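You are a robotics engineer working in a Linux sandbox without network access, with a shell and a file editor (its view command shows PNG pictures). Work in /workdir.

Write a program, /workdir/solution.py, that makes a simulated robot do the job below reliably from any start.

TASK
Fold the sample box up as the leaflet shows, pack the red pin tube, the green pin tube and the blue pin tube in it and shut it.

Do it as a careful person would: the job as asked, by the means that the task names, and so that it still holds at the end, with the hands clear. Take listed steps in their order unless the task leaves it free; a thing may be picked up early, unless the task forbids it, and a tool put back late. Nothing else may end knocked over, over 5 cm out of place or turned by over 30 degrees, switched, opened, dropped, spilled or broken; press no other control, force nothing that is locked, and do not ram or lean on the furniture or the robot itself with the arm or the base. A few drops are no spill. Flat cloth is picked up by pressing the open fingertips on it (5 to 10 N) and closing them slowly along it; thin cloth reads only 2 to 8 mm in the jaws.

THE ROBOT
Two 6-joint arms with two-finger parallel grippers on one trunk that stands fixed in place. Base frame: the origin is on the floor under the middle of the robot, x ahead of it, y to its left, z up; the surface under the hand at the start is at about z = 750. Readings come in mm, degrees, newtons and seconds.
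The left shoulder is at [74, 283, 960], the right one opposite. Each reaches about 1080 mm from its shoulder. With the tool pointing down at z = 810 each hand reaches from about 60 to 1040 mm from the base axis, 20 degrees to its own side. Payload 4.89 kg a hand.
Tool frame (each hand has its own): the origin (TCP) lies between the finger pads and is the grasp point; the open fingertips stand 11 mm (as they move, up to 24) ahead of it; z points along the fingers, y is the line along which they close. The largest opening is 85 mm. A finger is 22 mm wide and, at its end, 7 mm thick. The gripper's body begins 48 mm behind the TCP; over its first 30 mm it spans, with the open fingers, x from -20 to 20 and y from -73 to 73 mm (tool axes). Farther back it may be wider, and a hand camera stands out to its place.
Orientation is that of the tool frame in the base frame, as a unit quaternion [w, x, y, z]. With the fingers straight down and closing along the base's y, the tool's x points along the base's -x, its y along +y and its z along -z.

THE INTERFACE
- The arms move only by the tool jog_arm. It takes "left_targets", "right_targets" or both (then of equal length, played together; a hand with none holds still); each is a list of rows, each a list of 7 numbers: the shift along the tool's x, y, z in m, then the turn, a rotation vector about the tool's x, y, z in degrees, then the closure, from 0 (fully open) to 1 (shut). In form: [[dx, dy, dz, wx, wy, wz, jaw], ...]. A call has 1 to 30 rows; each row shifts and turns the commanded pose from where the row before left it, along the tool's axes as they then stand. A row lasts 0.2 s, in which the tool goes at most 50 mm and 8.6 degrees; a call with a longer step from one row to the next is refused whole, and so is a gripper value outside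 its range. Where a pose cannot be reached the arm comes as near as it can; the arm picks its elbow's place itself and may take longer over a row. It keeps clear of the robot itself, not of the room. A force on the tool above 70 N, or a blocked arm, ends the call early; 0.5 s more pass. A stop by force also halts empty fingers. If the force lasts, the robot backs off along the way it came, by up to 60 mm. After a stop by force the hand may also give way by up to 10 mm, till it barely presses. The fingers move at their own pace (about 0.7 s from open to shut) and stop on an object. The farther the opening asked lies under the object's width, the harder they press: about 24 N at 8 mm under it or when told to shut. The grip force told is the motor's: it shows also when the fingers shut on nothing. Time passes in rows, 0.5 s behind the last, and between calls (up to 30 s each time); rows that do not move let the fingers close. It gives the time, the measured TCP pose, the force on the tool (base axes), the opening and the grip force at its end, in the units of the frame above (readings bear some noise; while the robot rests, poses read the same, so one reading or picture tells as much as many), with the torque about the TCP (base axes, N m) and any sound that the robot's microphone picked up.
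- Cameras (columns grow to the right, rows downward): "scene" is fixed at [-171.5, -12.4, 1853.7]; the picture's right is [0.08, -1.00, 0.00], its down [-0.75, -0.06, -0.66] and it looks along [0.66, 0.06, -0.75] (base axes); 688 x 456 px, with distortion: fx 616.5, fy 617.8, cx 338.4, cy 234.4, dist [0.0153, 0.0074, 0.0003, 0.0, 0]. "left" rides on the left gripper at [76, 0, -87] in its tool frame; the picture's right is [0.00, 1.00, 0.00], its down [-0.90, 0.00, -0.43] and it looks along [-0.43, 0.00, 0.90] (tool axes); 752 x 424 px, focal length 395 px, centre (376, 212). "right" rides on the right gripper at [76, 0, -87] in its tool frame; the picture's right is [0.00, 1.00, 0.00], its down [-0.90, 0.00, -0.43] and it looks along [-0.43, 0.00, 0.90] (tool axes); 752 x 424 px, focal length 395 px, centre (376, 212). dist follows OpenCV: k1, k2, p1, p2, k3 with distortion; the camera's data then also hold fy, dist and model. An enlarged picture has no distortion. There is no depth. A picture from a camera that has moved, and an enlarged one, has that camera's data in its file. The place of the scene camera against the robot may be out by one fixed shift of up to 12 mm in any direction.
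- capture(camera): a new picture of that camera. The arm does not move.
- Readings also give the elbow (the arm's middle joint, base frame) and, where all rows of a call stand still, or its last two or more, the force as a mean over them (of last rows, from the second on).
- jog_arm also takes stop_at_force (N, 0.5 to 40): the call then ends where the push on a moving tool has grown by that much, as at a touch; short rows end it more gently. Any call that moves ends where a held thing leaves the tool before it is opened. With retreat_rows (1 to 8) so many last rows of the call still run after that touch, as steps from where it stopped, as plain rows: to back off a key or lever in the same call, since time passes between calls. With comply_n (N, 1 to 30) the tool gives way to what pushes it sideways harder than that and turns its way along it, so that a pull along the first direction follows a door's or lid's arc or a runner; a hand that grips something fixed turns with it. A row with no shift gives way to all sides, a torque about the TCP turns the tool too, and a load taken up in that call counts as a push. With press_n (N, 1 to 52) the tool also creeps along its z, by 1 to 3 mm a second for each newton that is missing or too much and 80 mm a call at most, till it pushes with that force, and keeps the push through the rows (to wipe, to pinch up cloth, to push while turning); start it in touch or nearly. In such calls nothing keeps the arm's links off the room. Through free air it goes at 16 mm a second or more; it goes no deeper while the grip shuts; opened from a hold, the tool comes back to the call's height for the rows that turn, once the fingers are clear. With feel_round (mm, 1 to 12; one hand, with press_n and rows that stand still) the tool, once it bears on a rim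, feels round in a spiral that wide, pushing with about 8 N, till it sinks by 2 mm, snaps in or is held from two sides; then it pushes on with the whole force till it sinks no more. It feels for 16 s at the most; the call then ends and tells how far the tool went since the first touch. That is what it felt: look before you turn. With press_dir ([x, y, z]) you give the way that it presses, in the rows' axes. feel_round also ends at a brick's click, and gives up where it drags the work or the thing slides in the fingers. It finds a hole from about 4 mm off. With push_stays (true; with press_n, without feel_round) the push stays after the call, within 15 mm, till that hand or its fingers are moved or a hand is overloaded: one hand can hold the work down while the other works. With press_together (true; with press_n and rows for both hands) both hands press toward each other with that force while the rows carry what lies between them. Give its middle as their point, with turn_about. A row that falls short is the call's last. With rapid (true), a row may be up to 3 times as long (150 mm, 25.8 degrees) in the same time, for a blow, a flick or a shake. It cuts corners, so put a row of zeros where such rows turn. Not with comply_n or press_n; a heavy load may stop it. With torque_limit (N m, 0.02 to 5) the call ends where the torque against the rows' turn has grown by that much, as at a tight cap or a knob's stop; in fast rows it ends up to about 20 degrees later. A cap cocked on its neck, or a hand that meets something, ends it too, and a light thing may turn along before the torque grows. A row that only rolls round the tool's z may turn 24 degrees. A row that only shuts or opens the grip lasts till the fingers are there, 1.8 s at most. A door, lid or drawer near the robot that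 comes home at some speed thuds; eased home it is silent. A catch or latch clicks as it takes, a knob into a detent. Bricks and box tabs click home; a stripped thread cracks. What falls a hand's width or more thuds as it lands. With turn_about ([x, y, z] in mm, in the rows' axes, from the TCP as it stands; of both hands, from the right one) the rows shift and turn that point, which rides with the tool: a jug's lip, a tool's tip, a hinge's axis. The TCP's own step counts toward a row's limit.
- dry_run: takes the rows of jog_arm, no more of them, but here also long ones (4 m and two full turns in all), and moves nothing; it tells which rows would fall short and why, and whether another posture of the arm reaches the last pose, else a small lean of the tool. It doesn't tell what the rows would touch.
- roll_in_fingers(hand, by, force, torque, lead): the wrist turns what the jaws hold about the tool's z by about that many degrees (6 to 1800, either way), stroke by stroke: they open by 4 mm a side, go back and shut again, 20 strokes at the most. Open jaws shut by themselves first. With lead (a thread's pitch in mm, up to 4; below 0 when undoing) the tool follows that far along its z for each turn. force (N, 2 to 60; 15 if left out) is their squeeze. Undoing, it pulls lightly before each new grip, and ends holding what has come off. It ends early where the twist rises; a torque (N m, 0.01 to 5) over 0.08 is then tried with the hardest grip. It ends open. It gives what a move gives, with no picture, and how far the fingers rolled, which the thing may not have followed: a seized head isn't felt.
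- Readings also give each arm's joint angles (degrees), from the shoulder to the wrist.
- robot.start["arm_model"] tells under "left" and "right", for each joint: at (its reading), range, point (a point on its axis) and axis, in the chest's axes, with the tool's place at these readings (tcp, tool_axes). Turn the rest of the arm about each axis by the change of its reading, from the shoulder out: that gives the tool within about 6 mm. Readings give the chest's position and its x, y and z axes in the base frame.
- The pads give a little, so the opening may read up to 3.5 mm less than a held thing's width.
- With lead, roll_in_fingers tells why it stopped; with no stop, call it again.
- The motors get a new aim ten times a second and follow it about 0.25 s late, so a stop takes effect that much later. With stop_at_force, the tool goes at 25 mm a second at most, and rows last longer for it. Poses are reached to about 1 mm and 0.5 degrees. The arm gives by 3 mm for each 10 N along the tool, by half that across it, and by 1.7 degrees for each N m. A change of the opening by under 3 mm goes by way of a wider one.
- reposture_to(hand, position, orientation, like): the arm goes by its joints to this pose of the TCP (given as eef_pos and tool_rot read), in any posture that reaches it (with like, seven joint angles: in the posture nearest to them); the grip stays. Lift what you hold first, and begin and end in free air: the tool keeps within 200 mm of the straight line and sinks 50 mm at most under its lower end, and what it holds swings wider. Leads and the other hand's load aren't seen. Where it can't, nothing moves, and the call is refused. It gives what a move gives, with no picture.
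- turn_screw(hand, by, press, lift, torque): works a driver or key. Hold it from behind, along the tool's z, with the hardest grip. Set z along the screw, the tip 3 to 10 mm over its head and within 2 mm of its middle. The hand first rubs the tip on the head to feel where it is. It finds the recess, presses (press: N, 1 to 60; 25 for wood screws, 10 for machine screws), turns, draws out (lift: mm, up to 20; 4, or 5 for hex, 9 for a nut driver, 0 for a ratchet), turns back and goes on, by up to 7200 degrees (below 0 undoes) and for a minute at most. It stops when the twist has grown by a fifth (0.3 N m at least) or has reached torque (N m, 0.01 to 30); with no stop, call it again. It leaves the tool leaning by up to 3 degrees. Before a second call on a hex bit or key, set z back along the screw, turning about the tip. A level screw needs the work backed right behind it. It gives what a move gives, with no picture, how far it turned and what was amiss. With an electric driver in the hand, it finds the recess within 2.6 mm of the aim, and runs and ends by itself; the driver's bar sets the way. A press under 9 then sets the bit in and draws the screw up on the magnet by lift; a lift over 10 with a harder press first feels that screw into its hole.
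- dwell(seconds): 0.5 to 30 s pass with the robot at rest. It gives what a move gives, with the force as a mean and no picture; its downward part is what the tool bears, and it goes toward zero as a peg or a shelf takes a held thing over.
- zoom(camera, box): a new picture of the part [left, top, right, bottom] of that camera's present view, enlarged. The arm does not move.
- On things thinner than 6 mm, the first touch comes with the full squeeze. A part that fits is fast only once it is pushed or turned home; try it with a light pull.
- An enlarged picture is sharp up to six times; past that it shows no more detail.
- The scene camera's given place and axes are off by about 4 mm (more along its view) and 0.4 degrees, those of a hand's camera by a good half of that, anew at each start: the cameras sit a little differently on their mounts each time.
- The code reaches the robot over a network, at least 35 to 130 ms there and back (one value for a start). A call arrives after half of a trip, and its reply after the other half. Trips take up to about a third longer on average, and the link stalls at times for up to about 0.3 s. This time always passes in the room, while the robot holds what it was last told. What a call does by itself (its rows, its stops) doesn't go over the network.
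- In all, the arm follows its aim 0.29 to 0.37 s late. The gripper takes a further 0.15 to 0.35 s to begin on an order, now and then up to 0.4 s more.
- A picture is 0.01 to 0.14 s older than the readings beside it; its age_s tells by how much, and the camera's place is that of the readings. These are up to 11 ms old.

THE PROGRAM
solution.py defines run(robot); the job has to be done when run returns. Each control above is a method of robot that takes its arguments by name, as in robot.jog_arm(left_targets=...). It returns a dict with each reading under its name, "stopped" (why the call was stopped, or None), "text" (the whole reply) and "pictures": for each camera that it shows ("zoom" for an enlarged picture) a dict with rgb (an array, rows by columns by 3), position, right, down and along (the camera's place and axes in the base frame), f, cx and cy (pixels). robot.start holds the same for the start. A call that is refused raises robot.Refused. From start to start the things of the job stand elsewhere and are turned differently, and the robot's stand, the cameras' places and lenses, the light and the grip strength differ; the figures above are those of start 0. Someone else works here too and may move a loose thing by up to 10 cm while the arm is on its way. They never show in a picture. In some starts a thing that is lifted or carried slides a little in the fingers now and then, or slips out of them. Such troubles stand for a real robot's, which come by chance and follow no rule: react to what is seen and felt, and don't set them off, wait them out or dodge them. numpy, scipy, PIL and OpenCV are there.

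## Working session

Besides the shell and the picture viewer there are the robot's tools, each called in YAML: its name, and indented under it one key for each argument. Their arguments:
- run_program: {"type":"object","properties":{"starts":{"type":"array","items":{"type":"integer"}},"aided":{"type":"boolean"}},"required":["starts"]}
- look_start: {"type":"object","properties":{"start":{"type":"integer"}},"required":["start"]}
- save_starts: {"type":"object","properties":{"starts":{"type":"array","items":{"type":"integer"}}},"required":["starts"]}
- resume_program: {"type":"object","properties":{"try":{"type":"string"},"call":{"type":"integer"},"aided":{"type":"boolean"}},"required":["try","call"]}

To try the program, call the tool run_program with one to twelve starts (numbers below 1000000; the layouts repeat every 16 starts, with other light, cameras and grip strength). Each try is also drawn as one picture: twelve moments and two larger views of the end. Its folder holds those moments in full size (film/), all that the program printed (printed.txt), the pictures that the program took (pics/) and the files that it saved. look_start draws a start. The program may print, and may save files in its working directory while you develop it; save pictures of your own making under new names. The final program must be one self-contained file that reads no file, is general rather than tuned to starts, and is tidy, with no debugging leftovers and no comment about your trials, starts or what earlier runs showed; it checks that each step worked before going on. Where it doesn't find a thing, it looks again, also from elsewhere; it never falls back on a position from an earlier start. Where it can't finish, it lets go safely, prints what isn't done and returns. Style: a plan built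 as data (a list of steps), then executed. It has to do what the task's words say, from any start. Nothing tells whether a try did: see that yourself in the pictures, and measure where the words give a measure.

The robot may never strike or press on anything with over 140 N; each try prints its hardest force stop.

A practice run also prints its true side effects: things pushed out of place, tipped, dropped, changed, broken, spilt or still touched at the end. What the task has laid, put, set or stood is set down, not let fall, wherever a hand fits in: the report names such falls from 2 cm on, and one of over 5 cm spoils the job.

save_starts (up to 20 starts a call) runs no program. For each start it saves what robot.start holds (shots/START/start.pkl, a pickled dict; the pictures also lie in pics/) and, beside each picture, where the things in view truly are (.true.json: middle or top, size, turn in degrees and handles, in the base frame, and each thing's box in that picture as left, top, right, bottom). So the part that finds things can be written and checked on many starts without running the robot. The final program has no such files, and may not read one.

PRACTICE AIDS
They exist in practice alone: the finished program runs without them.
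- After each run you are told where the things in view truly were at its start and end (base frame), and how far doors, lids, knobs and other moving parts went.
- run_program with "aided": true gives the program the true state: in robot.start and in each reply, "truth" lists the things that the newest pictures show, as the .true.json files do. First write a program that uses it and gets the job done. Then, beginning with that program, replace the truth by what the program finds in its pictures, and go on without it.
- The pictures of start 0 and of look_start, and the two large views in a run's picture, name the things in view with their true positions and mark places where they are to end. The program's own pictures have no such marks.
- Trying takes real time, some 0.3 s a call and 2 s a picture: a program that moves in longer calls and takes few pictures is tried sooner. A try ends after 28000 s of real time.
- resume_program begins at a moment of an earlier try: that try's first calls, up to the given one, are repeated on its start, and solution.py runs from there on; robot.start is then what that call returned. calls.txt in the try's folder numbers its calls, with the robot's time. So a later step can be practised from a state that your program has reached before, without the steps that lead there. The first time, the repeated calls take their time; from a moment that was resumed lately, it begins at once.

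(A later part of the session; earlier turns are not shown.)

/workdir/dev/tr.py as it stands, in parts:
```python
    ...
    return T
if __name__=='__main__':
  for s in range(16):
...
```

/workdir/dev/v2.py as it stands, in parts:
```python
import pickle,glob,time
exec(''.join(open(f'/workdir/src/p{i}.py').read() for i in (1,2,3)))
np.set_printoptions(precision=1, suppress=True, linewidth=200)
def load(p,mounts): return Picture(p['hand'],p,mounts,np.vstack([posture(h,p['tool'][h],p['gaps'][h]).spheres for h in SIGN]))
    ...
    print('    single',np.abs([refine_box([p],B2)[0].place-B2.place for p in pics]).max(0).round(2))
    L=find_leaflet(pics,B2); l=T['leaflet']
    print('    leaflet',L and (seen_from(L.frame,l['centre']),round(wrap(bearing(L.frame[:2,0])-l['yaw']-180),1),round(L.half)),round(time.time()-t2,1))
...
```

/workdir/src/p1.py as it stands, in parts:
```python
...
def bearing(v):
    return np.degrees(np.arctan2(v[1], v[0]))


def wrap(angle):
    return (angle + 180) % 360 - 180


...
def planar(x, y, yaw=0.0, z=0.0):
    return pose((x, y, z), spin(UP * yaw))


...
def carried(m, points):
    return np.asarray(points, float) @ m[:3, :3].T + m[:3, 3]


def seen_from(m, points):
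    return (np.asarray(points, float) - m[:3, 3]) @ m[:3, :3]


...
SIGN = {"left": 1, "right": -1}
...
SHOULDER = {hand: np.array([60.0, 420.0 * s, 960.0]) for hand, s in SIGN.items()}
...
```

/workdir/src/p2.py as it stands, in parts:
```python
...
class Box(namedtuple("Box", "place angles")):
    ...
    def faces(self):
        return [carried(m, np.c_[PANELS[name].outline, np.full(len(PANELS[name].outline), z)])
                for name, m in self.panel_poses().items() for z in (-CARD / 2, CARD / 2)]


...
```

```bash
cd /workdir/dev; cat kin.py boxm.py
```

```text
SIDE={'left':1,'right':-1}
def ik(h,M):
    """joints (deg) in the start posture family, or None; also points."""
    s=SIDE[h]; z=M[:3,2]; W=M[:3,3]-242.0*z
    d=W[:2]-[60,420*s]; r=np.hypot(*d)
    if r<130: return None
    phi=np.arctan2(d[1],d[0])+s*np.arcsin(134.0/r)
    u=np.array([np.cos(phi),np.sin(phi),0]); n=np.array([-u[1],u[0],0])
    a=np.cross(z,n); na=np.linalg.norm(a)
    if na<1e-3: return None
    a/=na
    P=W-100*a; px=(P[:2]-[60,420*s])@u[:2]; pz=P[2]-960
    L=np.hypot(px,pz); c=(L*L-425.**2-392.**2)/(2*425*392)
    q4=np.arccos(np.clip(c,-1,1))
    q2=np.arctan2(px,pz)-np.arctan2(392*np.sin(q4),425+392*np.cos(q4))
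    pitch=np.arctan2(-a[2],a@u)
    q5=q2+q4-pitch
    q6=np.arccos(np.clip(-s*z@n,-1,1))
    q7=np.arctan2(a@M[:3,1],-a@M[:3,0])*-s
    return np.degrees([-s*phi,q2,0,q4,q5,q6,q7]),L
def ext(gap): return 24.0-(57.1-np.sqrt(57.1**2-(gap/2-6)**2))
def frame(z,x):
    z=unit(z); x=unit(np.asarray(x,float)-z*(z@np.asarray(x,float))); return np.c_[x,np.cross(z,x),z]
def lean(az,tilt):
    """tool z when the hand's top leans toward azimuth az by tilt"""
    a,t=np.radians([az,tilt]); return -np.array([np.cos(a)*np.sin(t),np.sin(a)*np.sin(t),np.cos(t)])
def at(p,R,pt=(0,0,23.8)): return T(p,R)@T(-np.asarray(pt,float))
def J(gap): return 1-gap/85
import sys,io
class Quiet:
    def __enter__(s): s.o=sys.stdout; sys.stdout=open('log.txt','w')
    def __exit__(s,*a): sys.stdout.close(); sys.stdout=s.o
def run(robot):
    with Quiet(): main(robot)
up=lambda d:T([0,0,d])
def fk(h,q,full=False):
    s=SIDE[h]; q=np.radians(q); phi=-s*q[0]
    u=np.array([np.cos(phi),np.sin(phi),0]); n=np.array([-u[1],u[0],0]); k=np.array([0,0,1.])
    S=np.array([60,420*s,960.]); E=S+425*(u*np.sin(q[1])+k*np.cos(q[1])); P0=E+392*(u*np.sin(q[1]+q[3])+k*np.cos(q[1]+q[3]))
    P=P0-s*134*n; p=q[1]+q[3]-q[4]; a=u*np.cos(p)-k*np.sin(p); d=np.cross(n,a)
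    z=d*np.sin(q[5])-s*n*np.cos(q[5]); W=P+100*a
    b=np.cross(z,-a); t=-s*q[6]
    x=-a*np.cos(t)+b*np.sin(t)
    M=T(W+242*z,np.c_[x,np.cross(z,x),z])
    return (M,S,E,P0,P,W,n) if full else M
LIM=np.array([[-170,170],[-95,112],[-1e3,1e3],[2,164],[-66,273],[12,168],[-175,175]])
def margin(h,M):
    r=ik(h,M)
    if r is None: return -999
    q,L=r
    return min((q-LIM[:,0]).min(),(LIM[:,1]-q).min(),812-L)
def hand_spheres(g):
    e=ext(g); S=[]
    for s in(-1,1):
        S+=[(0,s*(g/2+3),e-9,11),(0,s*(g/2+5),e-28,13),(0,s*(g/2+17),e-46,17),(0,s*(g*.3+36),e-67,18),(0,s*(52+g*.12),-62-.28*g,17),(0,s*20,-85,25)]
    S+=[(0,0,-62,25),(0,0,-120,41),(0,0,-160,41),(0,0,-200,42),(0,0,-242,48),(0,0,-270,42),(-40,0,-100,25),(82,0,-98,24),(55,0,-110,12)]
    return np.array(S,float)
def spheres(h,M,g=0):
    S=hand_spheres(g); S[:,:3]=ap(M,S[:,:3]); q=ik(h,M)[0]; _,Sh,E,P0,P,W,n=fk(h,q,True); s=SIDE[h]
    X=[(*(P+W)/2,42),(*P,48),(*(P-s*25*n),42),(*(P+P0)/2,42),(*P0,48),(*E,62),(*(E-s*138*n),65)]+[(*(E+(P0-E)*f),42) for f in np.linspace(.15,.85,6)]
    return np.vstack([S,X])
def clear(L,R,gl=0,gr=0):
    a=spheres('left',L,gl); b=spheres('right',R,gr)
    return (np.linalg.norm(a[:,None,:3]-b[None,:,:3],axis=2)-a[:,None,3]-b[None,:,3]).min()
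OTHER={'left':'right','right':'left'}
HOME={h:T([560,330*s,950],DOWN) for h,s in SIDE.items()}
def jpath(h,A,Bm):
    qa,qb=ik(h,A)[0],ik(h,Bm)[0]; n=int(max(abs(qa-qb).max()/7,np.linalg.norm(A[:3,3]-Bm[:3,3])/35))+2
    out=[]
    for f in np.linspace(0,1,n)[1:-1]:
        M=fk(h,qa+(qb-qa)*f); M[:3,3]=A[:3,3]+(Bm[:3,3]-A[:3,3])*f; out.append(M)
    return out+[Bm]
def transit(b,h,M,j=1,z=860,**kw):
    A=b.cmd[h]; A1=up(max(0,z-A[2,3]))@A; M1=up(max(0,z-M[2,3]))@M
    p=jpath(h,A1,M1)
    return b.move(**{h:[up(min(8,A1[2,3]-A[2,3]))@A,A1,(p[0],j)]+p[1:]+[up(min(12,M1[2,3]-M[2,3]))@M,up(min(4,M1[2,3]-M[2,3]))@M,M]},quiet=True,**kw)
def tipcorners(g=0):
    e=ext(g); return np.array([(x*a,y*(g/2+t),e-d) for a,t,d in((11,4.9,0),(7,12,7.5)) for x in(-1,1) for y in(-1,1)])
def rest(p,R,g=0):
    """pose with tip centre over p[:2], lowest corner at p[2]"""
    M=at(p,R,(0,0,ext(g))); return up(p[2]-ap(M,tipcorners(g))[:,2].min())@M
FLIP=T(R=rot('z',180))
def poses(path): return [e[0] if isinstance(e,tuple) else e for e in path if e is not None and (not isinstance(e,tuple) or e[0] is not None)]
def xf(path,A=np.eye(4),C=np.eye(4)):
    return [None if e is None else ((None if e[0] is None else A@e[0]@C),e[1]) if isinstance(e,tuple) else A@e@C for e in path]
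def best_hold(h,B,spots,path,g=0):
    P=poses(path); P=P[::max(1,len(P)//12)]; best=None
    So=[spheres(OTHER[h],M,g) for M in P]; So=np.vstack(So)
    for p in spots:
      for az in range(0,360,15):
        for tilt in (20,35,45):
          for sg in (1,-1):
            z=lean(az,tilt); M=B@rest(p,frame(z,sg*np.cross(z,[0,0,1])))
            if -M[:2,2]@unit([.7,-.7])>0.3: continue
            m=min(margin(h,M),margin(h,up(90)@M))
            if m<8: continue
            S=spheres(h,M); c=(np.linalg.norm(S[:,None,:3]-So[None,:,:3],axis=2)-S[:,None,3]-So[None,:,3]).min()
            sc=min(c,50)+min(m,30)*.2-tilt*.5
            if best is None or sc>best[0]: best=(sc,M,p,az,tilt,sg,round(m),round(c))
    print('hold',h,best[2:]); return best[1]
def hold(b,h,M,d=14):
    transit(b,h,up(4)@M); b.move(**{h:[up(-d)@M,None]},v=4)
def pick_flip(h,path):
    c=[(min(margin(h,M) for M in poses(p)),i,p) for i,p in enumerate((path,xf(path,C=FLIP)))]
    print('margins',h,[round(x[0]) for x in c])
    return path if c[0][0]>8 else max(c)[2]
def hingef(p,az): return T([p[0],p[1],0],rot('z',az))   # x outward
def push(r,a,ln,side=0):
    """leading fingertip edge on the underside of a flap at angle a, r from the hinge"""
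    a=np.radians(a); return at([r*np.cos(a)+1.5*np.sin(a),0,1.5+r*np.sin(a)-1.5*np.cos(a)],frame(lean(0,ln),[1,0,0]),(-11,0,23.8))
def pry(l,d=5.5,top=30):
    return [up(8)@push(l+7,0,-1),push(l+7,0,-1),None,push(l+2,0,-1),push(l-d/2,0,-1),push(l-d,0,-1),None]+[push(l-d,a,-1) for a in np.linspace(0,top,9)[1:]]+[None,push(l+7,top,-1)]
def swing(l,r,top,ln=25):
    return [push(l+7,0,-1),None,push(l,0,-1),push(l-3,0,-1)]+[push(np.interp(a,[0,30,55],[l-3,l-7,r]),a,np.interp(a,[0,30],[-1,ln])) for a in np.arange(4,top,5)]+[push(r,top,ln),None,None]
def ear(sx,sy,top,r=34):
    out=[]
    for a in list(np.arange(-12,top,12))+[top]:
        t=np.radians(a); d=np.array([-sx*np.sin(t),sy*np.cos(t),0]); n=np.array([sx*np.cos(t),sy*np.sin(t),0])
        T1=np.radians(top); R=frame([0,0,-1],[sx*np.cos(T1),sy*np.sin(T1),0])
        sup=(tipcorners()@R.T@n).max()
        out.append(at(np.array([96.5*sx,53*sy,11])+r*d+(1.5+sup)*n,R))
    return out+[None,None,T(14*n)@out[-1]]
def mirror(P): return [(-x,y) for x,y in P][::-1]
def sym(P): return list(P)+mirror(P)
SIDEP=[(96.5,-54.5),(134.2,-54.5),(134.2,54.5),(96.5,54.5)]
FEAR=[(99.5,-53.1),(99.5,-102),(122.3,-102),(132.3,-82.5),(132.3,-53.1)]
BEAR=[(99.5,53.1),(132.3,53.1),(132.3,79),(122.3,98.5),(99.5,98.5)]
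WING=[(92,101.3),(99,102.7),(106,108),(113,117),(121.7,133),(121.7,178.5),(92,190)]
PANELS={'base':(None,None,None,sym([(96.5,-56.6),(96.5,56.6)])),
 'front wall':('base',(0,-56.6),-90,sym([(97.8,-94.7),(97.8,-56.6)])),
 'wall top':('front wall',(0,-94.7),-90,sym([(93,-101.4),(93.2,-94.7)])),
 'inner wall':('wall top',(0,-101.4),-90,sym([(35.7,-137),(37.3,-140),(68.5,-140),(70.5,-137),(90.5,-137),(93,-101.4)])),
 'back wall':('base',(0,56.6),90,sym([(96.3,56.6),(96.3,94.6)])),
 'lid':('back wall',(0,94.6),90,sym([(92.6,94.6),(92.6,197.5)])),
 'lid flap':('lid',(0,197.5),90,sym([(87,197.5),(76,226.4)]))}
for nm,s,f in (('right',1,list),('left',-1,mirror)):
    PANELS[nm+' side']=('base',(96.5*s,0),90-90*s,f(SIDEP))
    PANELS[nm+' front ear']=(nm+' side',(116*s,-53.1),-90,f(FEAR))
    PANELS[nm+' back ear']=(nm+' side',(116*s,53.1),90,f(BEAR))
    PANELS[nm+' lid wing']=('lid',(92*s,155),90-90*s,f(WING))
def panel_poses(ang):
    out={}
    for n,(par,p,az,_) in PANELS.items():
        if par is None: out[n]=T([0,0,1.5]); continue
        a=np.radians(az); out[n]=out[par]@about([p[0],p[1],0],[np.sin(a),-np.cos(a),0],ang.get(n,0))
    return out
def _samples(poly):
    P=np.array(poly,float); pts=[]
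    for a,b in zip(P,np.roll(P,-1,0)): pts+=list(np.linspace(a,b,int(np.linalg.norm(b-a)/4)+2)[:-1])
    for x in np.arange(P[:,0].min()+6,P[:,0].max(),9):
        for y in np.arange(P[:,1].min()+6,P[:,1].max(),9):
            if cv2.pointPolygonTest(P.astype(np.float32),(x,y),True)>3: pts.append((x,y))
    return np.c_[np.array(pts),np.zeros(len(pts))]
SAMPLES={n:_samples(v[3]) for n,v in PANELS.items()}
def cloud(ang,skip=()):
    PP=panel_poses(ang); C=np.vstack([ap(PP[n],SAMPLES[n]) for n in PANELS if n not in skip]); return C[C[:,2]>7]
def hand_parts(g):
    e=ext(g); h=g/2; k=(54+.1*g,-60-.28*g)
    return np.array([(-11,11,h+3,e-3,h+3,e-35,3),(-7,7,h+8,e-11,h+8,e-40,4.8),(-14.5,14.5,h+7,e-44,h+26,e-49,7),(-17.5,17.5,h+26,e-49,*k,7),(-19.5,19.5,h*.7+9,e-54-.03*g,13,-76,6),
      (-12,12,0,-66,15,-85,22),(-10,10,30,-80,*k,8),(-37.5,37.5,0,-135,0,-260,37.5),(-30,30,0,-108,30,-108,8),(-53,-28,0,-96,0,-104,18),(63,100,0,-95,0,-100,17)],float)
def hand_dist(M,C,g=0):
    if len(C)==0: return 99.
    L=ap(inv(M),C); H=hand_parts(g)
    p=np.c_[abs(L[:,1]),L[:,2]][:,None]-H[None,:,2:4]; d=H[:,4:6]-H[:,2:4]
    t=np.clip((p*d).sum(-1)/(d*d).sum(-1),0,1)
    a=np.linalg.norm(p-t[...,None]*d,axis=-1)-H[:,6]; bx=np.maximum(H[:,0]-L[:,:1],L[:,:1]-H[:,1])
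    return (np.hypot(np.maximum(a,0),np.maximum(bx,0))+np.minimum(np.maximum(a,bx),0)).min()-1.5
def angles(b): return {n:t['now'] for n,t in b.truth.items() if 'now' in t}
def plan(B,variants,spots,C,hands=('left','right'),g=0):
    best=None
    for h in hands:
        o=OTHER[h]; Hs=[]
        for p in spots:
          for az in range(0,360,20):
            for tilt in (15,27,40):
              for sg in (1,-1):
                z=lean(az,tilt); Ml=rest(p,frame(z,sg*np.cross(z,[0,0,1]))); M=B@Ml
                if -M[:2,2]@unit([.7,-.7])>0.3: continue
                m=min(margin(o,M),margin(o,up(90)@M))
                if m<8 or hand_dist(up(10 if p[2]>10 else 0)@Ml,C)<6: continue
                Hs.append((M,spheres(o,M),m,tilt,p,az))
        for i,v in enumerate(variants):
          for fl in (0,1):
            path=xf(v,B,FLIP if fl else np.eye(4)); P=poses(path)
            mp=min(margin(h,M) for M in P+[up(80)@P[0],up(60)@P[-1]])
            q7=np.array([ik(h,M)[0][6] for M in P])
            if mp<6 or (len(P)>1 and abs(np.diff(q7)).max()>100): continue
            So=np.vstack([spheres(h,M,g) for M in P[::max(1,len(P)//12)]+P[-1:]])
            for M,S,m,tilt,p,az in Hs:
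                c=(np.linalg.norm(S[:,None,:3]-So[None,:,:3],axis=2)-S[:,None,3]-So[None,:,3]).min()
                sc=min(c,40)+min(m,mp,30)*.3-tilt*.3-3*i
                if best is None or sc>best[0]: best=(sc,h,path,M,(i,fl,p,az,tilt,round(m),round(mp),round(c)))
    print('plan',best[1],best[4]); return best[1:4]
def do(b,variants,spots,extra={},d=16,hands=('left','right'),g=0):
    b.zoom(ap(b.box(),[0,0,30]),200); B=b.box()
    h,path,H=plan(B,variants,spots,np.vstack([cloud(angles(b)),cloud({**angles(b),**extra})]),hands,g)
    o=OTHER[h]
    for k in SIDE: transit(b,k,HOME[k])
    hold(b,o,H,d); transit(b,h,poses(path)[0],J(g)); return h,path
def ear(sx,sy,top,r=36,back=60,ln=8):
    out=[]
    for a in list(np.arange(-45,top,10))+[top,top,top]+list(np.arange(top-15,back,-15))+[back]:
        t=np.radians(a); d=np.array([-sx*np.sin(t),sy*np.cos(t),0]); n=np.array([sx*np.cos(t),sy*np.sin(t),0])
        T1=np.radians(top); R=frame(unit(-n*np.tan(np.radians(ln))-[0,0,1]),[sx*np.cos(T1),sy*np.sin(T1),0])
        sup=((tipcorners()-[0,0,23.8])@R.T@-n).max()
        out.append(rest(np.array([96.5*sx,53.1*sy,np.interp(a,[0,60],[8,12])])+r*d+(1.5+sup)*n,R))
    return out
def steps(b,h,path,n,C,half=130,v=8):
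    for i in range(0,len(path),n):
        r=b.move(**{h:path[i:i+n]+[None]},v=v); b.zoom(C,half,str(i+n))
        if r['stopped']: break
def cor(x,z,ln): return at([x,0,z],frame(lean(0,ln),[1,0,0]),(-11,0,23.8))
def sync(b,h):
    b.move(**{h:[None,None]},quiet=True); print('  sync',b.pose(h)[:3,3]-b.cmd[h][:3,3]); b.cmd[h]=b.pose(h)
def foldp(l,a0,top,h=7,ln=10,ov=3):
    out=[]; u=np.array([np.sin(np.radians(ln)),np.cos(np.radians(ln))])
    for a in list(np.arange(a0,top,9))+[top]:
        t=np.radians(a); d=np.array([np.cos(t),np.sin(t)]); n=np.array([d[1],-d[0]])
        p=(l*d-h*u if a<90-ln else (l-h)*d)+1.5*n+[0,1.5]-[np.interp(a,[40,80],[ov,1]),0]
        p[1]=max(p[1],22*u[0]+.5)
        if not out: out+=[cor(p[0]+ov+8,p[1],ln),cor(p[0]+ov,p[1],ln)]
        out.append(cor(*p,ln))
    return out
def strad(y,z,g,ln,x=0):
    """outer finger's inner tip corner at box (x,y,z); top leans to the front by ln"""
    return (at([x,y,z],frame(lean(-90,ln),[-1,0,0]),(0,-g/2,ext(g))),J(g))
def d2(a): return np.array([np.cos(np.radians(a)),np.sin(np.radians(a))])
def roll_pt(f,beta,r,w=20): return np.array([0,1.5])+38.1*d2(f)+6.7*d2(f+w)+r*d2(f+beta)+1.5*d2(f+beta-90)
def sync(b,h):
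    b.move(**{h:[None,None]},quiet=True); P=b.pose(h); C=b.cmd[h].copy(); e=P[:3,3]-C[:3,3]
    if np.linalg.norm(e)>1.5: print('  sync',h,e)
    if np.linalg.norm(e)>0.7:
        b.cmd[h]=T(e)@C; b.move(**{h:[C]},quiet=True)
def hold(b,h,M,d=14):
    transit(b,h,up(25)@M); sync(b,h); b.move(**{h:[up(4)@M,up(0)@M,up(-d/2)@M,up(-d)@M,None]},v=10)
def do(b,variants,spots,extra={},d=16,hands=('left','right'),g=0):
    b.zoom(ap(b.box(),[0,0,30]),200); B=b.box()
    h,path,H=plan(B,variants,spots,np.vstack([cloud(angles(b)),cloud({**angles(b),**extra})]),hands,g)
    o=OTHER[h]
    for k in SIDE: transit(b,k,HOME[k]); sync(b,k)
    hold(b,o,H,d); transit(b,h,poses(path)[0],J(g)); sync(b,h); return h,path
def fa(x,z,ln,g,t=0):
    """leading finger's tip corner (t mm out from its pad face) at hinge-frame (x,z)"""
    return (at([x,0,z],frame(lean(0,ln),[0,1,0]),(0,-(g/2+t),ext(g))),J(g))
def roll2():
    P=[fa(*(roll_pt(40,50,31)+[10,0]),25,36,6)]+[fa(*roll_pt(f,np.interp(f,[45,85],[55,80]),31),25,36,6) for f in np.linspace(45,80,6)]
    P+=[fa(*roll_pt(85,be,25),ln,g) for be,ln,g in ((80,25,36),(90,23,34),(100,20,32),(110,16,30),(120,12,28),(130,8,26),(140,4,24))]
    P+=[fa(-15,20,0,20),fa(-14,14,0,18)]
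    return P
def carry(b,h,B1):
    B=b.box(); G=at([0,-53.3,16],frame([0,0,-1],[1,0,0]))
    G=max((G,G@FLIP),key=lambda G:min(margin(h,B@G),margin(h,B1@G)))
    transit(b,h,B@G,J(35)); b.move(**{h:[(None,1),None,None,up(10)@B@G,up(10)@B1@G,B1@G,None,(None,J(35)),None,None,up(70)@B1@G]},v=20)
def lidp(bw,l,ln,h=11,ov=1):
    a=bw+l; u=d2(90-ln); p=np.array([0,1.5])+38*d2(bw)+1.5*d2(a-90)+(104*d2(a)-h*u if a<90-ln else (104-h)*d2(a))-[ov,0]
    p[1]=max(p[1],22*u[0]+.5); return cor(*p,ln)
def flapp(bw,l,f,ln,h=7,ov=1):
    a=bw+l+f; u=d2(90-ln); p=np.array([0,1.5])+38*d2(bw)+102.9*d2(bw+l)+1.5*d2(a-90)+(28.9*d2(a)-h*u if a<90-ln else (28.9-h)*d2(a))-[ov,0]
    return cor(*p,ln)
def lidpt(bw,l,r): return np.array([0,1.5])+38*d2(bw)+r*d2(bw+l)+1.5*d2(bw+l-90)
def flappt(bw,l,f,r): return np.array([0,1.5])+38*d2(bw)+102.9*d2(bw+l)+r*d2(bw+l+f)+1.5*d2(bw+l+f-90)
def rear(p,ln,g): return (at([p[0],0,p[1]],frame(lean(0,ln),[0,1,0]),(0,g/2,ext(g))),J(g))
def span(a,b): d=a-b; return rear(a,np.degrees(np.arctan2(-d[1],d[0])),np.hypot(*d))
def solo(b,h,path):
    p=pick_flip(h,path); transit(b,h,poses(p)[0],p[0][1] if isinstance(p[0],tuple) else 1,z=960); sync(b,h); return p
def touch(p,a,ln,g):
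    """leading finger of an open hand against a face through p whose normal points at angle a"""
    R=frame(lean(0,ln),[0,1,0]); n=np.array([d2(a)[0],0,d2(a)[1]])
    s=max(-(R@np.array([0,-t,-d]))@n for t,d in ((0,0),(4.9,0),(12.3,7.5)))
    return fa(*(p+s*d2(a)),ln,g)
def fcor(p,ln): return hingef((0,0),180)@cor(-p[0],p[1],ln)
def strad2(th,g=62,z=28,x=2.5):
    """rear finger at the back wall, front finger on the lid th degrees from shut"""
    a=np.array([x,z]); rs=np.linspace(30,80,501); P=np.array([lidpt(89,91-th,r) for r in rs]); i=np.argmin(abs(np.linalg.norm(P-a,axis=1)-g))
    return span(a,P[i])
```

```bash
cd /workdir/dev; for f in e7 e8 e9 e10 e11 e12 e14 e15; do echo "## $f"; cat $f.py; done; cat s mk
```

```text
## e7
def main(robot):
    b=Bot(robot); B=b.box()
    G=B@rest([0,0,3],DOWN@rot('z',0),0); transit(b,'left',up(4)@G); b.move(left=[up(-11)@G,None],v=3)
    b.move(left=[T([-75,-50,-11])@G,None],v=8); b.move(left=[up(40)@b.cmd['left']],v=10)
    for sx,nm in ((-1,'left'),(1,'right')):
        top=145 if sx<0 else 175
        p1=pry(37.5,9,50); p2=[push(46,5,8),push(27,12,8)]+[T([-4,0,0])@push(30,t,8 if t<140 else 0) for t in np.arange(15,top+1,10)]+[None,None]; p3=[push(30,t,8) for t in np.arange(140,55,-15)]
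        h,p=do(b,[xf(p1+p2+p3,hingef((96.5*sx,0),90-90*sx))],[(-40*sx,0,3),(-40*sx,-25,3)])
        C=ap(b.box(),[0,0,30])
        for i,q in enumerate((p[:len(p1)],p[len(p1):-len(p3)],p[-len(p3):])):
            b.move(**{h:q},v=8); b.zoom(C,150)
            if i==1 and sx<0: print(robot.dwell(seconds=20)[h+'_force']); b.zoom(C,150)
    for sx in (-1,1):
      for sy in (-1,1):
        h,p=do(b,[ear(sx,sy,155 if sy<0 else 170)],[(-40*sx,0,3),(-40*sx,25,3),(-40*sx,-25,3),(0,-25*sy,3)],d=6)
        n=len(p)-8
        for q in (p[:n],p[n:]): b.move(**{h:q},v=10); b.zoom(C,150)
    for k in SIDE: transit(b,k,HOME[k])
    b.zoom(C,170)
## e8
def main(robot):
    b=Bot(robot); b.zoom([712,88,780],200)
    P=[cor(88,8,-1),cor(88,0,-1),cor(82,0,-1),cor(76,0,-1),cor(73,0,-1),cor(72,5,-1),cor(70.5,11,0),cor(66,20,10),cor(58,29,20),cor(48,36,20),cor(35,43,20),cor(20,50,15),cor(5,56,8),cor(-10,60,8),cor(-22,56,8),cor(-32,46,5),cor(-33,36,0),cor(-30,28,0),cor(-30,90,0)]
    h,p=do(b,[xf(P,hingef((x,-56.6),-90)) for x in (0,20,-20)],[(x,y,3) for x in (-50,0) for y in (15,35)],extra={'front wall':90,'wall top':45,'inner wall':45},d=20)
    C=ap(b.box(),[0,-40,30]); i=0; sync(b,h)
    for n in (9,1,1,1,1,1,1,1,1,1,1):
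        b.move(**{h:p[i:i+n]+[None]},v=8); b.zoom(C,150); i+=n
## e9
def main(robot):
    b=Bot(robot); b.zoom([712,88,780],200); B=b.box(); C=ap(b.box(),[0,-40,30])
    for sx in (-1,1):
        P=[cor(25,22,-1),cor(12,22,-1),cor(0,22,-1),cor(-1,22,-1),None,cor(12,22,-1),cor(25,22,-1)]
        h,p=do(b,[xf(P,hingef((96.5*sx,0),90-90*sx))],[(-40*sx,0,3),(-40*sx,-25,3)],d=10)
        steps(b,h,p,10,C,200,v=5)
    P=xf(foldp(37.5,20,105,ov=3),T([43,0,0])); n=len(P)
    P+=[cor(*(roll_pt(f,np.interp(f,[10,40],[95,75]),28.6)),10) for f in np.linspace(15,85,10)]
    h,p=do(b,[xf(P,hingef((x,-56.6),-90)) for x in (0,20,-20)],[(x,y,3) for x in (-50,0) for y in (15,35)],extra={'front wall':90,'wall top':45,'inner wall':45},d=16)
    steps(b,h,p[:n],n,C,200); steps(b,h,p[n:],5,C,200)
    b.move(**{h:p[-2:-9:-1]+[up(40)@p[-9]]}); b.zoom(C,200)
    P=roll2()
    h,p=do(b,[xf(P,hingef((x,-56.6),-90)) for x in (0,)],[(x,y,3) for x in (-50,0) for y in (15,35)],extra={'front wall':90,'wall top':45,'inner wall':45},d=16,g=36)
    steps(b,h,p[:7],7,C,200); steps(b,h,p[7:],2,C,200)
    M=b.box()@hingef((0,-56.6),-90)@fa(-8,14,0,9)[0]; M[:3,:3]=b.cmd[h][:3,:3]
    b.move(**{h:[(M,J(9)),(M,1),None,None,None]}); b.zoom(C,200)
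    for d in (4,8):
        b.move(**{h:[up(-d)@M,None]}); b.zoom(C,200)
    transit(b,OTHER[h],HOME[OTHER[h]])
    b.zoom(C,130)
## e10
def main(robot):
    b=Bot(robot); b.zoom([712,88,780],200); B=b.box(); C=ap(b.box(),[0,-40,30]); h='right'; b.jaw[h]=1
    M=b.cmd[h]; b.move(right=[up(13)@M,None,(None,J(11.5)),None,None,None]); b.cmd[h]=b.pose(h); b.zoom(C,130)
    z=lean(170,32); c=[B@rest([-78,-53,46],frame(z,sg*np.cross(z,[0,0,1]))) for sg in (1,-1)]
    sc=[min(margin('left',P),clear(P,M,0,11)) for P in c]; print(sc); P=c[int(np.argmax(sc))]
    transit(b,'left',up(12)@P); sync(b,'left')
    b.move(left=[up(-14)@P,None],v=4); b.zoom(C,130)
    for g in (8,4.5,0):
        b.move(right=[(None,J(g)),None,None]); b.zoom(C,130)
    for d in (-18,-22):
        b.move(left=[up(d)@P,None],v=4); b.zoom(C,130)
    b.move(right=[(None,J(9)),None,None]); b.zoom(C,130)
    b.move(left=[up(20)@P],v=8); b.zoom(C,130); transit(b,'left',HOME['left'])
    b.move(right=[(None,J(60)),None,None,None]); b.zoom(C,130)
    b.move(right=[up(80)@M]); transit(b,h,HOME[h]); sync(b,h); b.zoom(C,130)
## e11
def main(robot):
    b=Bot(robot); b.zoom([780,160,780],230)
    for k in SIDE: transit(b,k,HOME[k]); sync(b,k)
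    carry(b,'right',T([-90,-90,0])@b.box()); b.zoom([680,60,780],230)
    B=b.box(); C=ap(b.box(),[0,100,30])
    for H,l,spots,dw in ((hingef((92,155),0),29.7,[(-30,150,3)],10),(hingef((0,197.5),90),28.9,[(-40,110,3),(40,110,3)],30)):
        p1=pry(l,8,55); p2=foldp(l,20,180,h=6); p3=p2[:8:-2]
        h,p=do(b,[xf(p1+p2+p3,H@T([0,y,0])) for y in ((0,) if l>29 else (-40,40))],spots)
        for i,q in enumerate((p[:len(p1)],p[len(p1):-len(p3)]+[None,None],p[-len(p3):])):
            b.move(**{h:q},v=8); b.zoom(C,200)
            if i==1 and dw: print(robot.dwell(seconds=dw)[h+'_force']); b.zoom(C,200)
    for k in SIDE: transit(b,k,HOME[k])
    b.zoom(C,200)
## e12
def main(robot):
    b=Bot(robot)
    for k in SIDE: transit(b,k,HOME[k]); sync(b,k)
    b.snap(); b.zoom([680,60,780],230)
    B=b.box(); C=ap(b.box(),[0,60,30])
    p2=foldp(29.7,82,180,h=6); p3=p2[:1:-2]
    h,p=do(b,[xf(p2+p3,hingef((-92,155),180))],[(30,150,3)],d=8)
    b.move(**{h:p[:len(p2)]},v=8); robot.dwell(seconds=2); b.move(**{h:p[len(p2):]},v=8); b.zoom(C,200)
    for k in SIDE: transit(b,k,HOME[k])
    B=b.box(); h='right'
    for n,y in (('red',34),('blue',6),('green',-21)):
        t=b.truth[n+' pin tube']; A=T(t['centre'],rot('z',t['yaw'])); G=at([0,0,1],frame([0,0,-1],[1,0,0]))
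        G0=max((A@G,A@G@FLIP),key=lambda M:margin(h,M)); G1=max((B@T([0,y,13])@G,B@T([0,y,13])@G@FLIP),key=lambda M:margin(h,M))
        transit(b,h,up(25)@G0,J(45)); sync(b,h); b.move(right=[G0,None,(None,1),None,None,up(60)@G0,None,None,None])
        transit(b,h,up(45)@G1,1); sync(b,h); b.move(right=[up(10)@G1,G1,None],v=12); b.move(right=[(None,J(24)),None,None,up(60)@G1],v=12)
    transit(b,h,HOME[h]); b.zoom(C,200)
    p1=xf(pry(28.9,7,55),T([140.9,0,0])); p2=xf(foldp(28.9,18,88),T([140.9,0,0]))
    p3=[flapp(2,8,80,10),flapp(6,16,70,10)]+[flapp(bw,28,np.interp(bw,[10,30],[60,50]),10) for bw in np.arange(10,88,6)]+[flapp(90,l,50,10) for l in (30,36,42,48)]
    h,p=do(b,[xf(p1+p2+p3,hingef((0,56.6),90))],[(x,-54,41) for x in (0,)],d=16)
    i=0
    for n in (len(p1),len(p2),5,5,5,4):
        b.move(**{h:p[i:i+n]+[None]},v=8 if i<30 else 16); b.zoom(C,200); i+=n
    robot.dwell(seconds=4); b.move(**{h:p[:-11:-1]+[up(30)@p[-11]]})
    for k in SIDE: transit(b,k,HOME[k],z=960)
    b.zoom(C,200)
## e14
def main(robot):
    b=Bot(robot)
    for k in SIDE: transit(b,k,HOME[k]); sync(b,k)
    b.zoom([680,60,780],230)
    B=b.box(); C=ap(b.box(),[0,60,50]); H=hingef((0,56.6),90)
    p3=[cor(170,10,22),cor(150,10,22),cor(144,10,22)]+[cor(*(flappt(bw,l,62,8)-2*d2(bw+l)),22) for bw,l in [(2,2),(6,6),(12,12)]+[(bw,np.interp(bw,[12,60],[14,30])) for bw in np.arange(18,88,6)]+[(90,30),(90,36),(90,42)]]
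    h,p=do(b,[xf(p3,H)],[(0,-54,41)],d=12,hands=['left'])
    steps(b,h,p,5,C,200,v=15)
    b.move(**{h:p[:-11:-1]+[up(30)@p[-11]]})
    for k in SIDE: transit(b,k,HOME[k],z=960)
    b.zoom(C,200)
## e15
def main(robot):
    b=Bot(robot)
    for k in SIDE: transit(b,k,HOME[k]); sync(b,k)
    b.zoom([680,60,780],230)
    B=b.box(); C=ap(b.box(),[0,0,40]); H=hingef((0,56.6),90); g=76
    S=lambda th,x=-1: strad2(th,g,30,x)
    p1=[touch(lidpt(bw,l,r),bw+l-90,32,g) for bw,l,r in ((40,15,85),(50,22,85),(62,28,85),(75,32,75),(85,34,70),(90,36,70))]
    p2=[touch(lidpt(90,46,70),46,32,g),touch(lidpt(90,56,70),56,32,g),S(27,3),S(20)]
    h,p=do(b,[xf(p1,H)],[(0,-54,41)],d=10,hands=['left'],g=g,extra={'back wall':90,'lid':42}); o='right'
    Fl=np.eye(4) if (B@H@p1[0][0])[:3,0]@p[0][0][:3,0]>0 else FLIP
    steps(b,h,p,8,C,150,v=15)
    q=[fcor(flappt(89,69,f,19)+d,15) for f,d in ((45,[-25,10]),(45,0),(55,0),(70,0),(85,0),(95,0),(110,0))]
    q2=[fcor(flappt(89,91-th,f,19),15) for th,f in ((19,110),(14,110))]
    Fo=max((np.eye(4),FLIP),key=lambda F:min(margin(o,B@H@q[-1]@F),clear(B@H@S(5)[0]@Fl,B@H@q2[-1]@F,g,0)))
    print('clear',clear(B@H@S(5)[0]@Fl,B@H@q2[-1]@Fo,g,0))
    transit(b,o,HOME[o]); b.zoom(C,150); B=b.box()
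    steps(b,h,xf(p2,B@H,Fl),4,C,150,v=8); B1=b.box()
    q=xf(q,B@H,Fo); transit(b,o,q[0]); sync(b,o)
    steps(b,o,q[1:],3,C,150,v=5)
    b.move(left=xf([S(16),S(10)],B@H,Fl)+[None],right=xf(q2,B@H,Fo)+[None],v=3); b.zoom(C,150)
    b.move(left=xf([S(3)],B@H,Fl)+[None],right=xf([T([-4,0,0])@q2[-1]],B@H,Fo)+[None],v=3,w=2); b.zoom(C,150)
    for i in range(2): b.move(right=xf([T([-30,0,3])@q2[-1]],B@H,Fo)+[None],v=5)
    b.zoom(C,150)
    b.move(left=xf([S(-3)],B@H,Fl)+[None],v=3,w=2); b.zoom(C,150)
    for i in range(2): b.move(left=[(T(-15*b.cmd[h][:3,2])@b.cmd[h],0),None],v=3,w=2); b.zoom(C,150)
    transit(b,h,HOME[h]); b.zoom(C,150)
    b.move(right=xf([fcor(np.array(x),12) for x in ((-130,90),(-70,90),(-70,60),(-70,43))],B@H,Fo)+[None,None],v=8); b.zoom(C,150)
    robot.dwell(seconds=10);b.zoom(C,150)
    transit(b,o,HOME[o]); b.zoom(C,150); robot.dwell(seconds=30); b.zoom(C,150)
#!/bin/bash
d=$(ls -d /workdir/runs/* | tail -1); cat $d/log.txt | cut -c1-220; python3 /workdir/dev/show.py "$@"
tail -1 $d/calls.txt
#!/bin/bash
cd /workdir; cat dev/lib0.py dev/kin.py dev/boxm.py dev/$1.py > solution.py
```

```bash
cd /workdir/dev; cat lib0.py show.py; sed -i "s/L=find_leaflet(pics,B2); l=T\['leaflet'\]/L=find_leaflet(pics,B2); l=T.get('leaflet',dict(centre=[0,0,0],yaw=0))/" v2.py; python3 v2.py 2>&1 | tail -26 | cut -c1-220
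```

```text
import numpy as np, cv2, pickle
from scipy.spatial.transform import Rotation as Rot
np.set_printoptions(precision=2, suppress=True, linewidth=200)
def rot(ax,deg):
    if isinstance(ax,str): return Rot.from_euler(ax,deg,degrees=True).as_matrix()
    ax=np.asarray(ax,float); return Rot.from_rotvec(ax/np.linalg.norm(ax)*np.radians(deg)).as_matrix()
def T(p=(0,0,0),R=None):
    M=np.eye(4); M[:3,3]=p
    if R is not None: M[:3,:3]=R
    return M
inv=np.linalg.inv
DOWN=np.diag([-1.,1,-1])
def unit(v): v=np.asarray(v,float); return v/np.linalg.norm(v)
def ap(M,p): return np.asarray(p,float)@M[:3,:3].T+M[:3,3]
def about(p,ax,deg):
    R=rot(ax,deg); p=np.asarray(p,float); return T(p-R@p,R)
class Bot:
    def __init__(s,robot):
        s.r=robot; s.last=robot.start if 'left_eef_pos' in robot.start else robot.dwell(seconds=0.5); s.cmd={h:s.pose(h) for h in ('left','right')}
        s.jaw={h:float(np.clip(1-s.last[h+'_finger_gap']/85,0,1)) for h in s.cmd}
        s.truth={}; s.showq=False
        s.see(robot.start)
    def see(s,r):
        for t in r.get('truth') or []: s.truth[t['name'].replace('sample box ','')]=dict(t,at=r.get('time'))
    def pose(s,h):
        return T(s.last[h+'_eef_pos'],Rot.from_quat(s.last[h+'_tool_rot'],scalar_first=True).as_matrix())
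    def box(s):
        b=s.truth['sample box']; return T([b['centre'][0],b['centre'][1],750],rot('z',b['yaw']))
    def snap(s,cam='scene',tag=''):
        r=s.r.capture(camera=cam); s.see(r); s.tell(r,tag); return r
    def tell(s,r,tag):
        print(tag,'|',', '.join(f"{''.join(w[0] for w in t['name'][11:].split()).upper()} {t['now']:.0f}" for t in sorted(r.get('truth') or [],key=lambda t:t['name']) if 'now' in t and abs(t['now'])>1.5),'|',[(t['centre'],t['yaw'],t['tilt']) for t in r.get('truth') or [] if t['name']=='sample box'])
    def zoom(s,P,half=150,tag=''):
        p=s.r.start['pictures'].get('scene') if 'scene' in s.r.start.get('pictures',{}) else None
        if p is None:
            if not hasattr(s,'sc'): s.sc=s.r.capture(camera='scene')['pictures']['scene']
            p=s.sc
        d=np.asarray(P)-p['position']; z=d@p['along']; u=p['f']*(d@p['right'])/z+p['cx']; v=p['f']*(d@p['down'])/z+p['cy']; w=p['f']*half/z
        r=s.r.zoom(camera='scene',box=[int(max(0,u-w)),int(max(0,v-w*.66)),int(min(687,u+w)),int(min(455,v+w*.66))]); s.see(r); s.tell(r,tag); return r
    def move(s,left=None,right=None,v=40,w=8,quiet=False,**kw):
        """left/right: lists of (pose, jaw)"""
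        paths={h:p for h,p in (('left',left),('right',right)) if p}
        n=max(len(p) for p in paths.values())
        cur={h:(s.cmd[h],s.jaw[h]) for h in paths}; seq={h:[] for h in paths}
        for i in range(n):
            k=1; tg={}
            for h,p in paths.items():
                e=p[min(i,len(p)-1)]
                M,j=e if isinstance(e,tuple) else (e,None)
                if M is None: M=cur[h][0]
                if j is None: j=cur[h][1]
                rv=Rot.from_matrix(cur[h][0][:3,:3].T@M[:3,:3]).as_rotvec()
                k=max(k,int(np.ceil(np.linalg.norm(M[:3,3]-cur[h][0][:3,3])/v)),int(np.ceil(np.degrees(np.linalg.norm(rv))/w)))
                tg[h]=(M,j,rv)
            for h,(M,j,rv) in tg.items():
                A,j0=cur[h]
                for m in range(1,k+1):
                    f=m/k; seq[h].append((T(A[:3,3]*(1-f)+M[:3,3]*f,A[:3,:3]@Rot.from_rotvec(rv*f).as_matrix()),j0+(j-j0)*f))
                cur[h]=(M,j)
        N=len(next(iter(seq.values())))
        for a in range(0,N,30):
            args={}
            for h in seq:
                A=s.cmd[h]; rows=[]
                for M,j in seq[h][a:a+30]:
                    D=inv(A)@M; rows.append([*(D[:3,3]/1000).tolist(),*np.degrees(Rot.from_matrix(D[:3,:3]).as_rotvec()).tolist(),float(np.clip(j,0,1))]); A=M
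                s.cmd[h]=A; s.jaw[h]=j; args[h+'_targets']=rows
            r=s.r.jog_arm(**args,**kw); s.last=r; s.see(r)
            if not quiet or r['stopped']:
                for h in seq:
                    P=s.pose(h)
                    print(f"  t={r['time']:.1f}",h,'pos',P[:3,3],'err',P[:3,3]-s.cmd[h][:3,3],'%.1fdeg'%np.degrees(Rot.from_matrix(P[:3,:3].T@s.cmd[h][:3,:3]).magnitude()),'F',r[h+'_force'],'gap',r[h+'_finger_gap'],r[h+'_finger_force'],(r['stopped'] or '')[:75])
                    if s.showq: print('     q',r[h+'_joint angles'],ik(h,P))
            extra=[l for l in r['text'].split('\n') if not l.startswith(('left_','right_','time','chest','stopped in','stops so')) and 'joints allow' not in l]
            if extra: print('   >>',extra)
            if r['stopped'] or 'press_n' in kw or 'comply_n' in kw:
                for h in seq: s.cmd[h]=s.pose(h)
                if r['stopped']: break
        return r
import sys,glob,cv2,numpy as np,os
d=sorted(glob.glob('/workdir/runs/*'))[-1]
args=sys.argv[1:]
if args and args[0].isdigit() and len(args[0])==3: d=glob.glob(f'/workdir/runs/{args.pop(0)}_*')[0]
print(d)
pat=args[0] if args else 'zoom'
fs=sorted(glob.glob(f'{d}/pics/*{pat}.png'))
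if len(args)>1: fs=eval('np.array(fs)['+args[1]+']').tolist()
if fs:
    n=len(fs); c=1 if n==1 else 2 if n<=4 else 3 if n<=9 else 4; w={1:752,2:600,3:480,4:400}[c]
    ims=[]
    for f in fs:
        i=cv2.imread(f); i=cv2.resize((255*(i/255.)**0.75).astype(np.uint8),(w,int(w*.62)),interpolation=cv2.INTER_AREA); cv2.putText(i,os.path.basename(f)[:-4],(5,15),0,.5,(0,255,255),1); ims.append(i)
    while len(ims)%c: ims.append(ims[0]*0)
    cv2.imwrite('/workdir/dev/v.png',np.vstack([np.hstack(ims[i:i+c]) for i in range(0,len(ims),c)]))
     green  [ 1.9 -1.3] 180 c3.0; [2.  0.3] -178 c2.5; [ 1.9 -1.1] 180 c2.4; [2.  0.7] -180 c2.7;
     blue  [1.1 1.8] -179 c3.3; [1.1 0.7] 180 c2.7; [1.6 1. ] -179 c2.6; [0.6 2.3] -179 c3.0; [1.6 1.5] -179 c2.7; [1.6 1.4] -180 c2.7;
15 [-3.3 -3.5 -1. ] [-2.4 -3.3  0.2] 0.7 [-1.2 -1.1  0. ] 0.98 [([0.2, 0.0, 2.2], [-0.1, 0.07, -0.05]), ([2.4, -0.8, 0.6], [-0.1, 0.23, -0.1])] 0.5 0.7
    single [0.5 0.8 0.1]
    leaflet (array([-630. ,  669.1, -750. ]), np.float64(-134.7), 209) 0.7
     red  [2.2 2.1] -179 c2.3;
     green  [-76.1  -1.2] 0 c6.8; [ 2.4 -1.6] 180 c3.0; [-75.5  -0.8] 1 c6.7;
     blue  [3.2 0.1] -180 c2.2;
t2 [ 3.1 -0.7 -1. ] [ 0.  -0.8  0. ] 0.58 [0.2 1.6 0. ] 0.96 [([1.8, -1.8, 3.7], [-0.15, 0.12, 0.11]), ([-1.2, 0.6, 1.3], [0.2, -0.09, 0.15])] 0.6 1.0
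    single [0.6 1.4 0.1]
    leaflet (array([-134.9, 1012.3, -750. ]), np.float64(-90.2), 210) 0.7
     red  [-0.6 -0. ] 180 c2.7; [ 0.6 -0. ] -180 c3.0;
     green  [-0.4  0.6] 179 c2.6; [0.4 0.9] -180 c3.1; [0.2 1.1] -180 c2.0; [-1.2  1. ] 180 c1.8; [-0.3  1.7] -180 c2.4; [0.2 0.9] 180 c2.7;
     blue  [3.2 4. ] 180 c3.5; [2.5 2. ] 179 c2.9; [3.7 4.9] 180 c3.2;
t3 [-1.8 -2.5 -2. ] [-1.8 -0.1 -0.6] 0.98 [-0.5 -1.5 -0.6] 0.96 [([-0.9, -0.0, 1.1], [-0.04, -0.0, -0.16]), ([-1.3, -0.8, 2.5], [-0.08, 0.07, 0.18])] 0.5 0.8
    single [1.6 1.  0.1]
    leaflet (array([  1. , -91.7, 133. ]), np.float64(0.0), 210) 0.7
     red  [ 2.3 -0.5] 180 c2.8; [ 1.3 -0.6] -179 c2.4; [2.7 0.6] -180 c2.8;
     green  [3.6 0.3] -179 c3.1;
     blue  [2.8 0.6] 179 c2.6; [0.3 0.3] 179 c2.2;
t4 [-1.2  2.   0. ] [-3.4  2.2 -0.1] 0.7 [ 1.   1.1 -0.1] 0.97 [([-0.7, 2.1, 1.9], [-0.14, 0.02, -0.21]), ([0.3, -0.4, 2.0], [-0.04, 0.14, -0.19])] 0.6 0.9
    single [1.3 1.3 0.1]
    leaflet (array([-674.2,  706.2, -750. ]), np.float64(-135.4), 209) 0.8
     red  [2.3 1.3] -180 c2.8; [-75.1   3.7] -0 c14.2; [3.6 4.1] -180 c2.6;
     green  [ 3.9 -1.3] 179 c2.9;
     blue  [-0.6 -1.7] 178 c3.3; [0.4 0.4] -180 c2.5; [-0.9 -0.7] 179 c2.0; [-0.6 -0.7] 179 c2.5;
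```

View /workdir/dev/v.png

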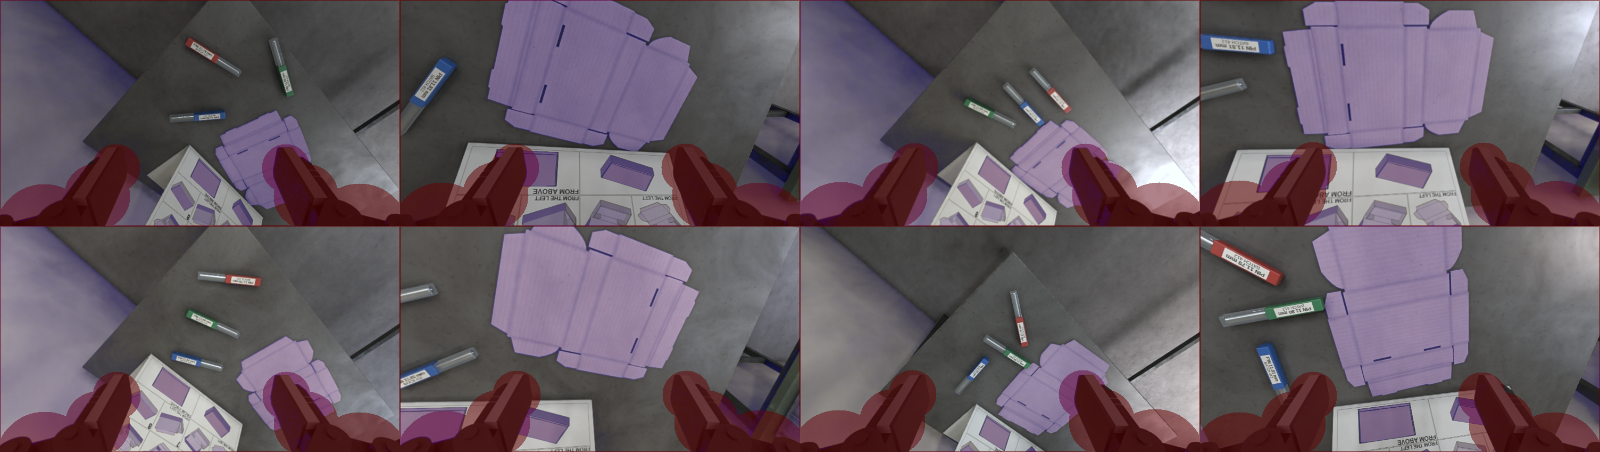

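```bash
cd /workdir/dev; ls ../shots | tr '\n' ' '; ls ../shots/0 ../shots/0/pics; cat > lay.py <<'EOF'
import json,glob
exec(''.join(open(f'/workdir/src/p{i}.py').read() for i in (1,2,3)))
def layout(s):
    T={}
    for f in glob.glob(f'/workdir/shots/{s}/pics/*.true.json'):
        j=json.load(open(f)); j=j if isinstance(j,list) else j.get('things',j)
        for t in j: T[t['name']]=t
    return T
if __name__=='__main__':
  ims=[]
  for s in range(16):
    T=layout(s); im=np.full((420,400,3),255,np.uint8)
    px=lambda p:np.int32(np.c_[200-np.asarray(p)[:,1]/3,480-np.asarray(p)[:,0]/3])
    b=T['sample box']; B=FLAT.at((*b['centre'][:2],b['yaw']))
    for f in B.faces()[::2]: cv2.polylines(im,[px(f)],True,(0,90,160))
    if 'leaflet' in T:
        l=T['leaflet']; L=planar(*l['centre'][:2],l['yaw']+180)@planar(0,92)
        cv2.polylines(im,[px(carried(L,[(-209,0,0),(209,0,0),(209,-190,0),(-209,-190,0)]))],True,(0,0,0))
        cv2.polylines(im,[px(carried(L,[(-460,440,0),(460,440,0)]))],False,(150,150,150))
        print(s,np.round(L[:2,3]),round(bearing(L[:2,0])),'box',seen_from(L,b['centre'])[:2].round(),round(wrap(b['yaw']-bearing(L[:2,0]))),[seen_from(L,T[c+' pin tube']['centre'])[:2].round().tolist() for c in COLOURS if c+' pin tube' in T])
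    for c,k in zip(COLOURS,((0,0,255),(0,160,0),(255,0,0))):
        t=T.get(c+' pin tube')
        if t: cv2.polylines(im,[px(carried(planar(*t['centre'][:2],t['yaw']),[(-80,-10,0),(80,-10,0),(80,10,0),(-80,10,0)]))],True,k)
    for h in SIGN: cv2.circle(im,tuple(px([SHOULDER[h]])[0].tolist()),307,(200,200,0))
    cv2.putText(im,str(s),(5,75),0,.6,(0,0,0)); ims.append(im[50:400])
  cv2.imwrite('v.png',np.vstack([np.hstack(ims[i:i+4]) for i in range(0,16,4)]))
EOF
python3 lay.py
```

```text
0 1 10 11 12 13 14 15 2 3 4 5 6 7 8 9 ../shots/0:
pics
start.pkl

../shots/0/pics:
000_left.json
000_left.png
000_left.true.json
000_right.json
000_right.png
000_right.true.json
000_scene.json
000_scene.png
000_scene.true.json
1 [874. -57.] 43 box [ 34. 143.] -83 [[-191.0, 275.0], [-256.0, 107.0], [-209.0, 194.0]]
3 [767. -11.] 41 box [162. 183.] 21 [[-103.0, 93.0], [-241.0, 145.0], [-179.0, 295.0]]
10 [ 811. -127.] 46 box [245. 207.] 79 [[-146.0, 203.0], [-93.0, 84.0]]
11 [799.  13.] 39 box [ 25. 174.] -101 [[-351.0, 221.0], [-206.0, 156.0], [-299.0, -24.0]]
13 [857.  -8.] 45 box [ 39. 139.] -91 [[-375.0, 301.0], [-223.0, 305.0], [-305.0, 108.0]]
15 [919. -24.] 45 box [ 21. 224.] 127 [[-284.0, 353.0], [-337.0, 79.0], [-311.0, 262.0]]
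```

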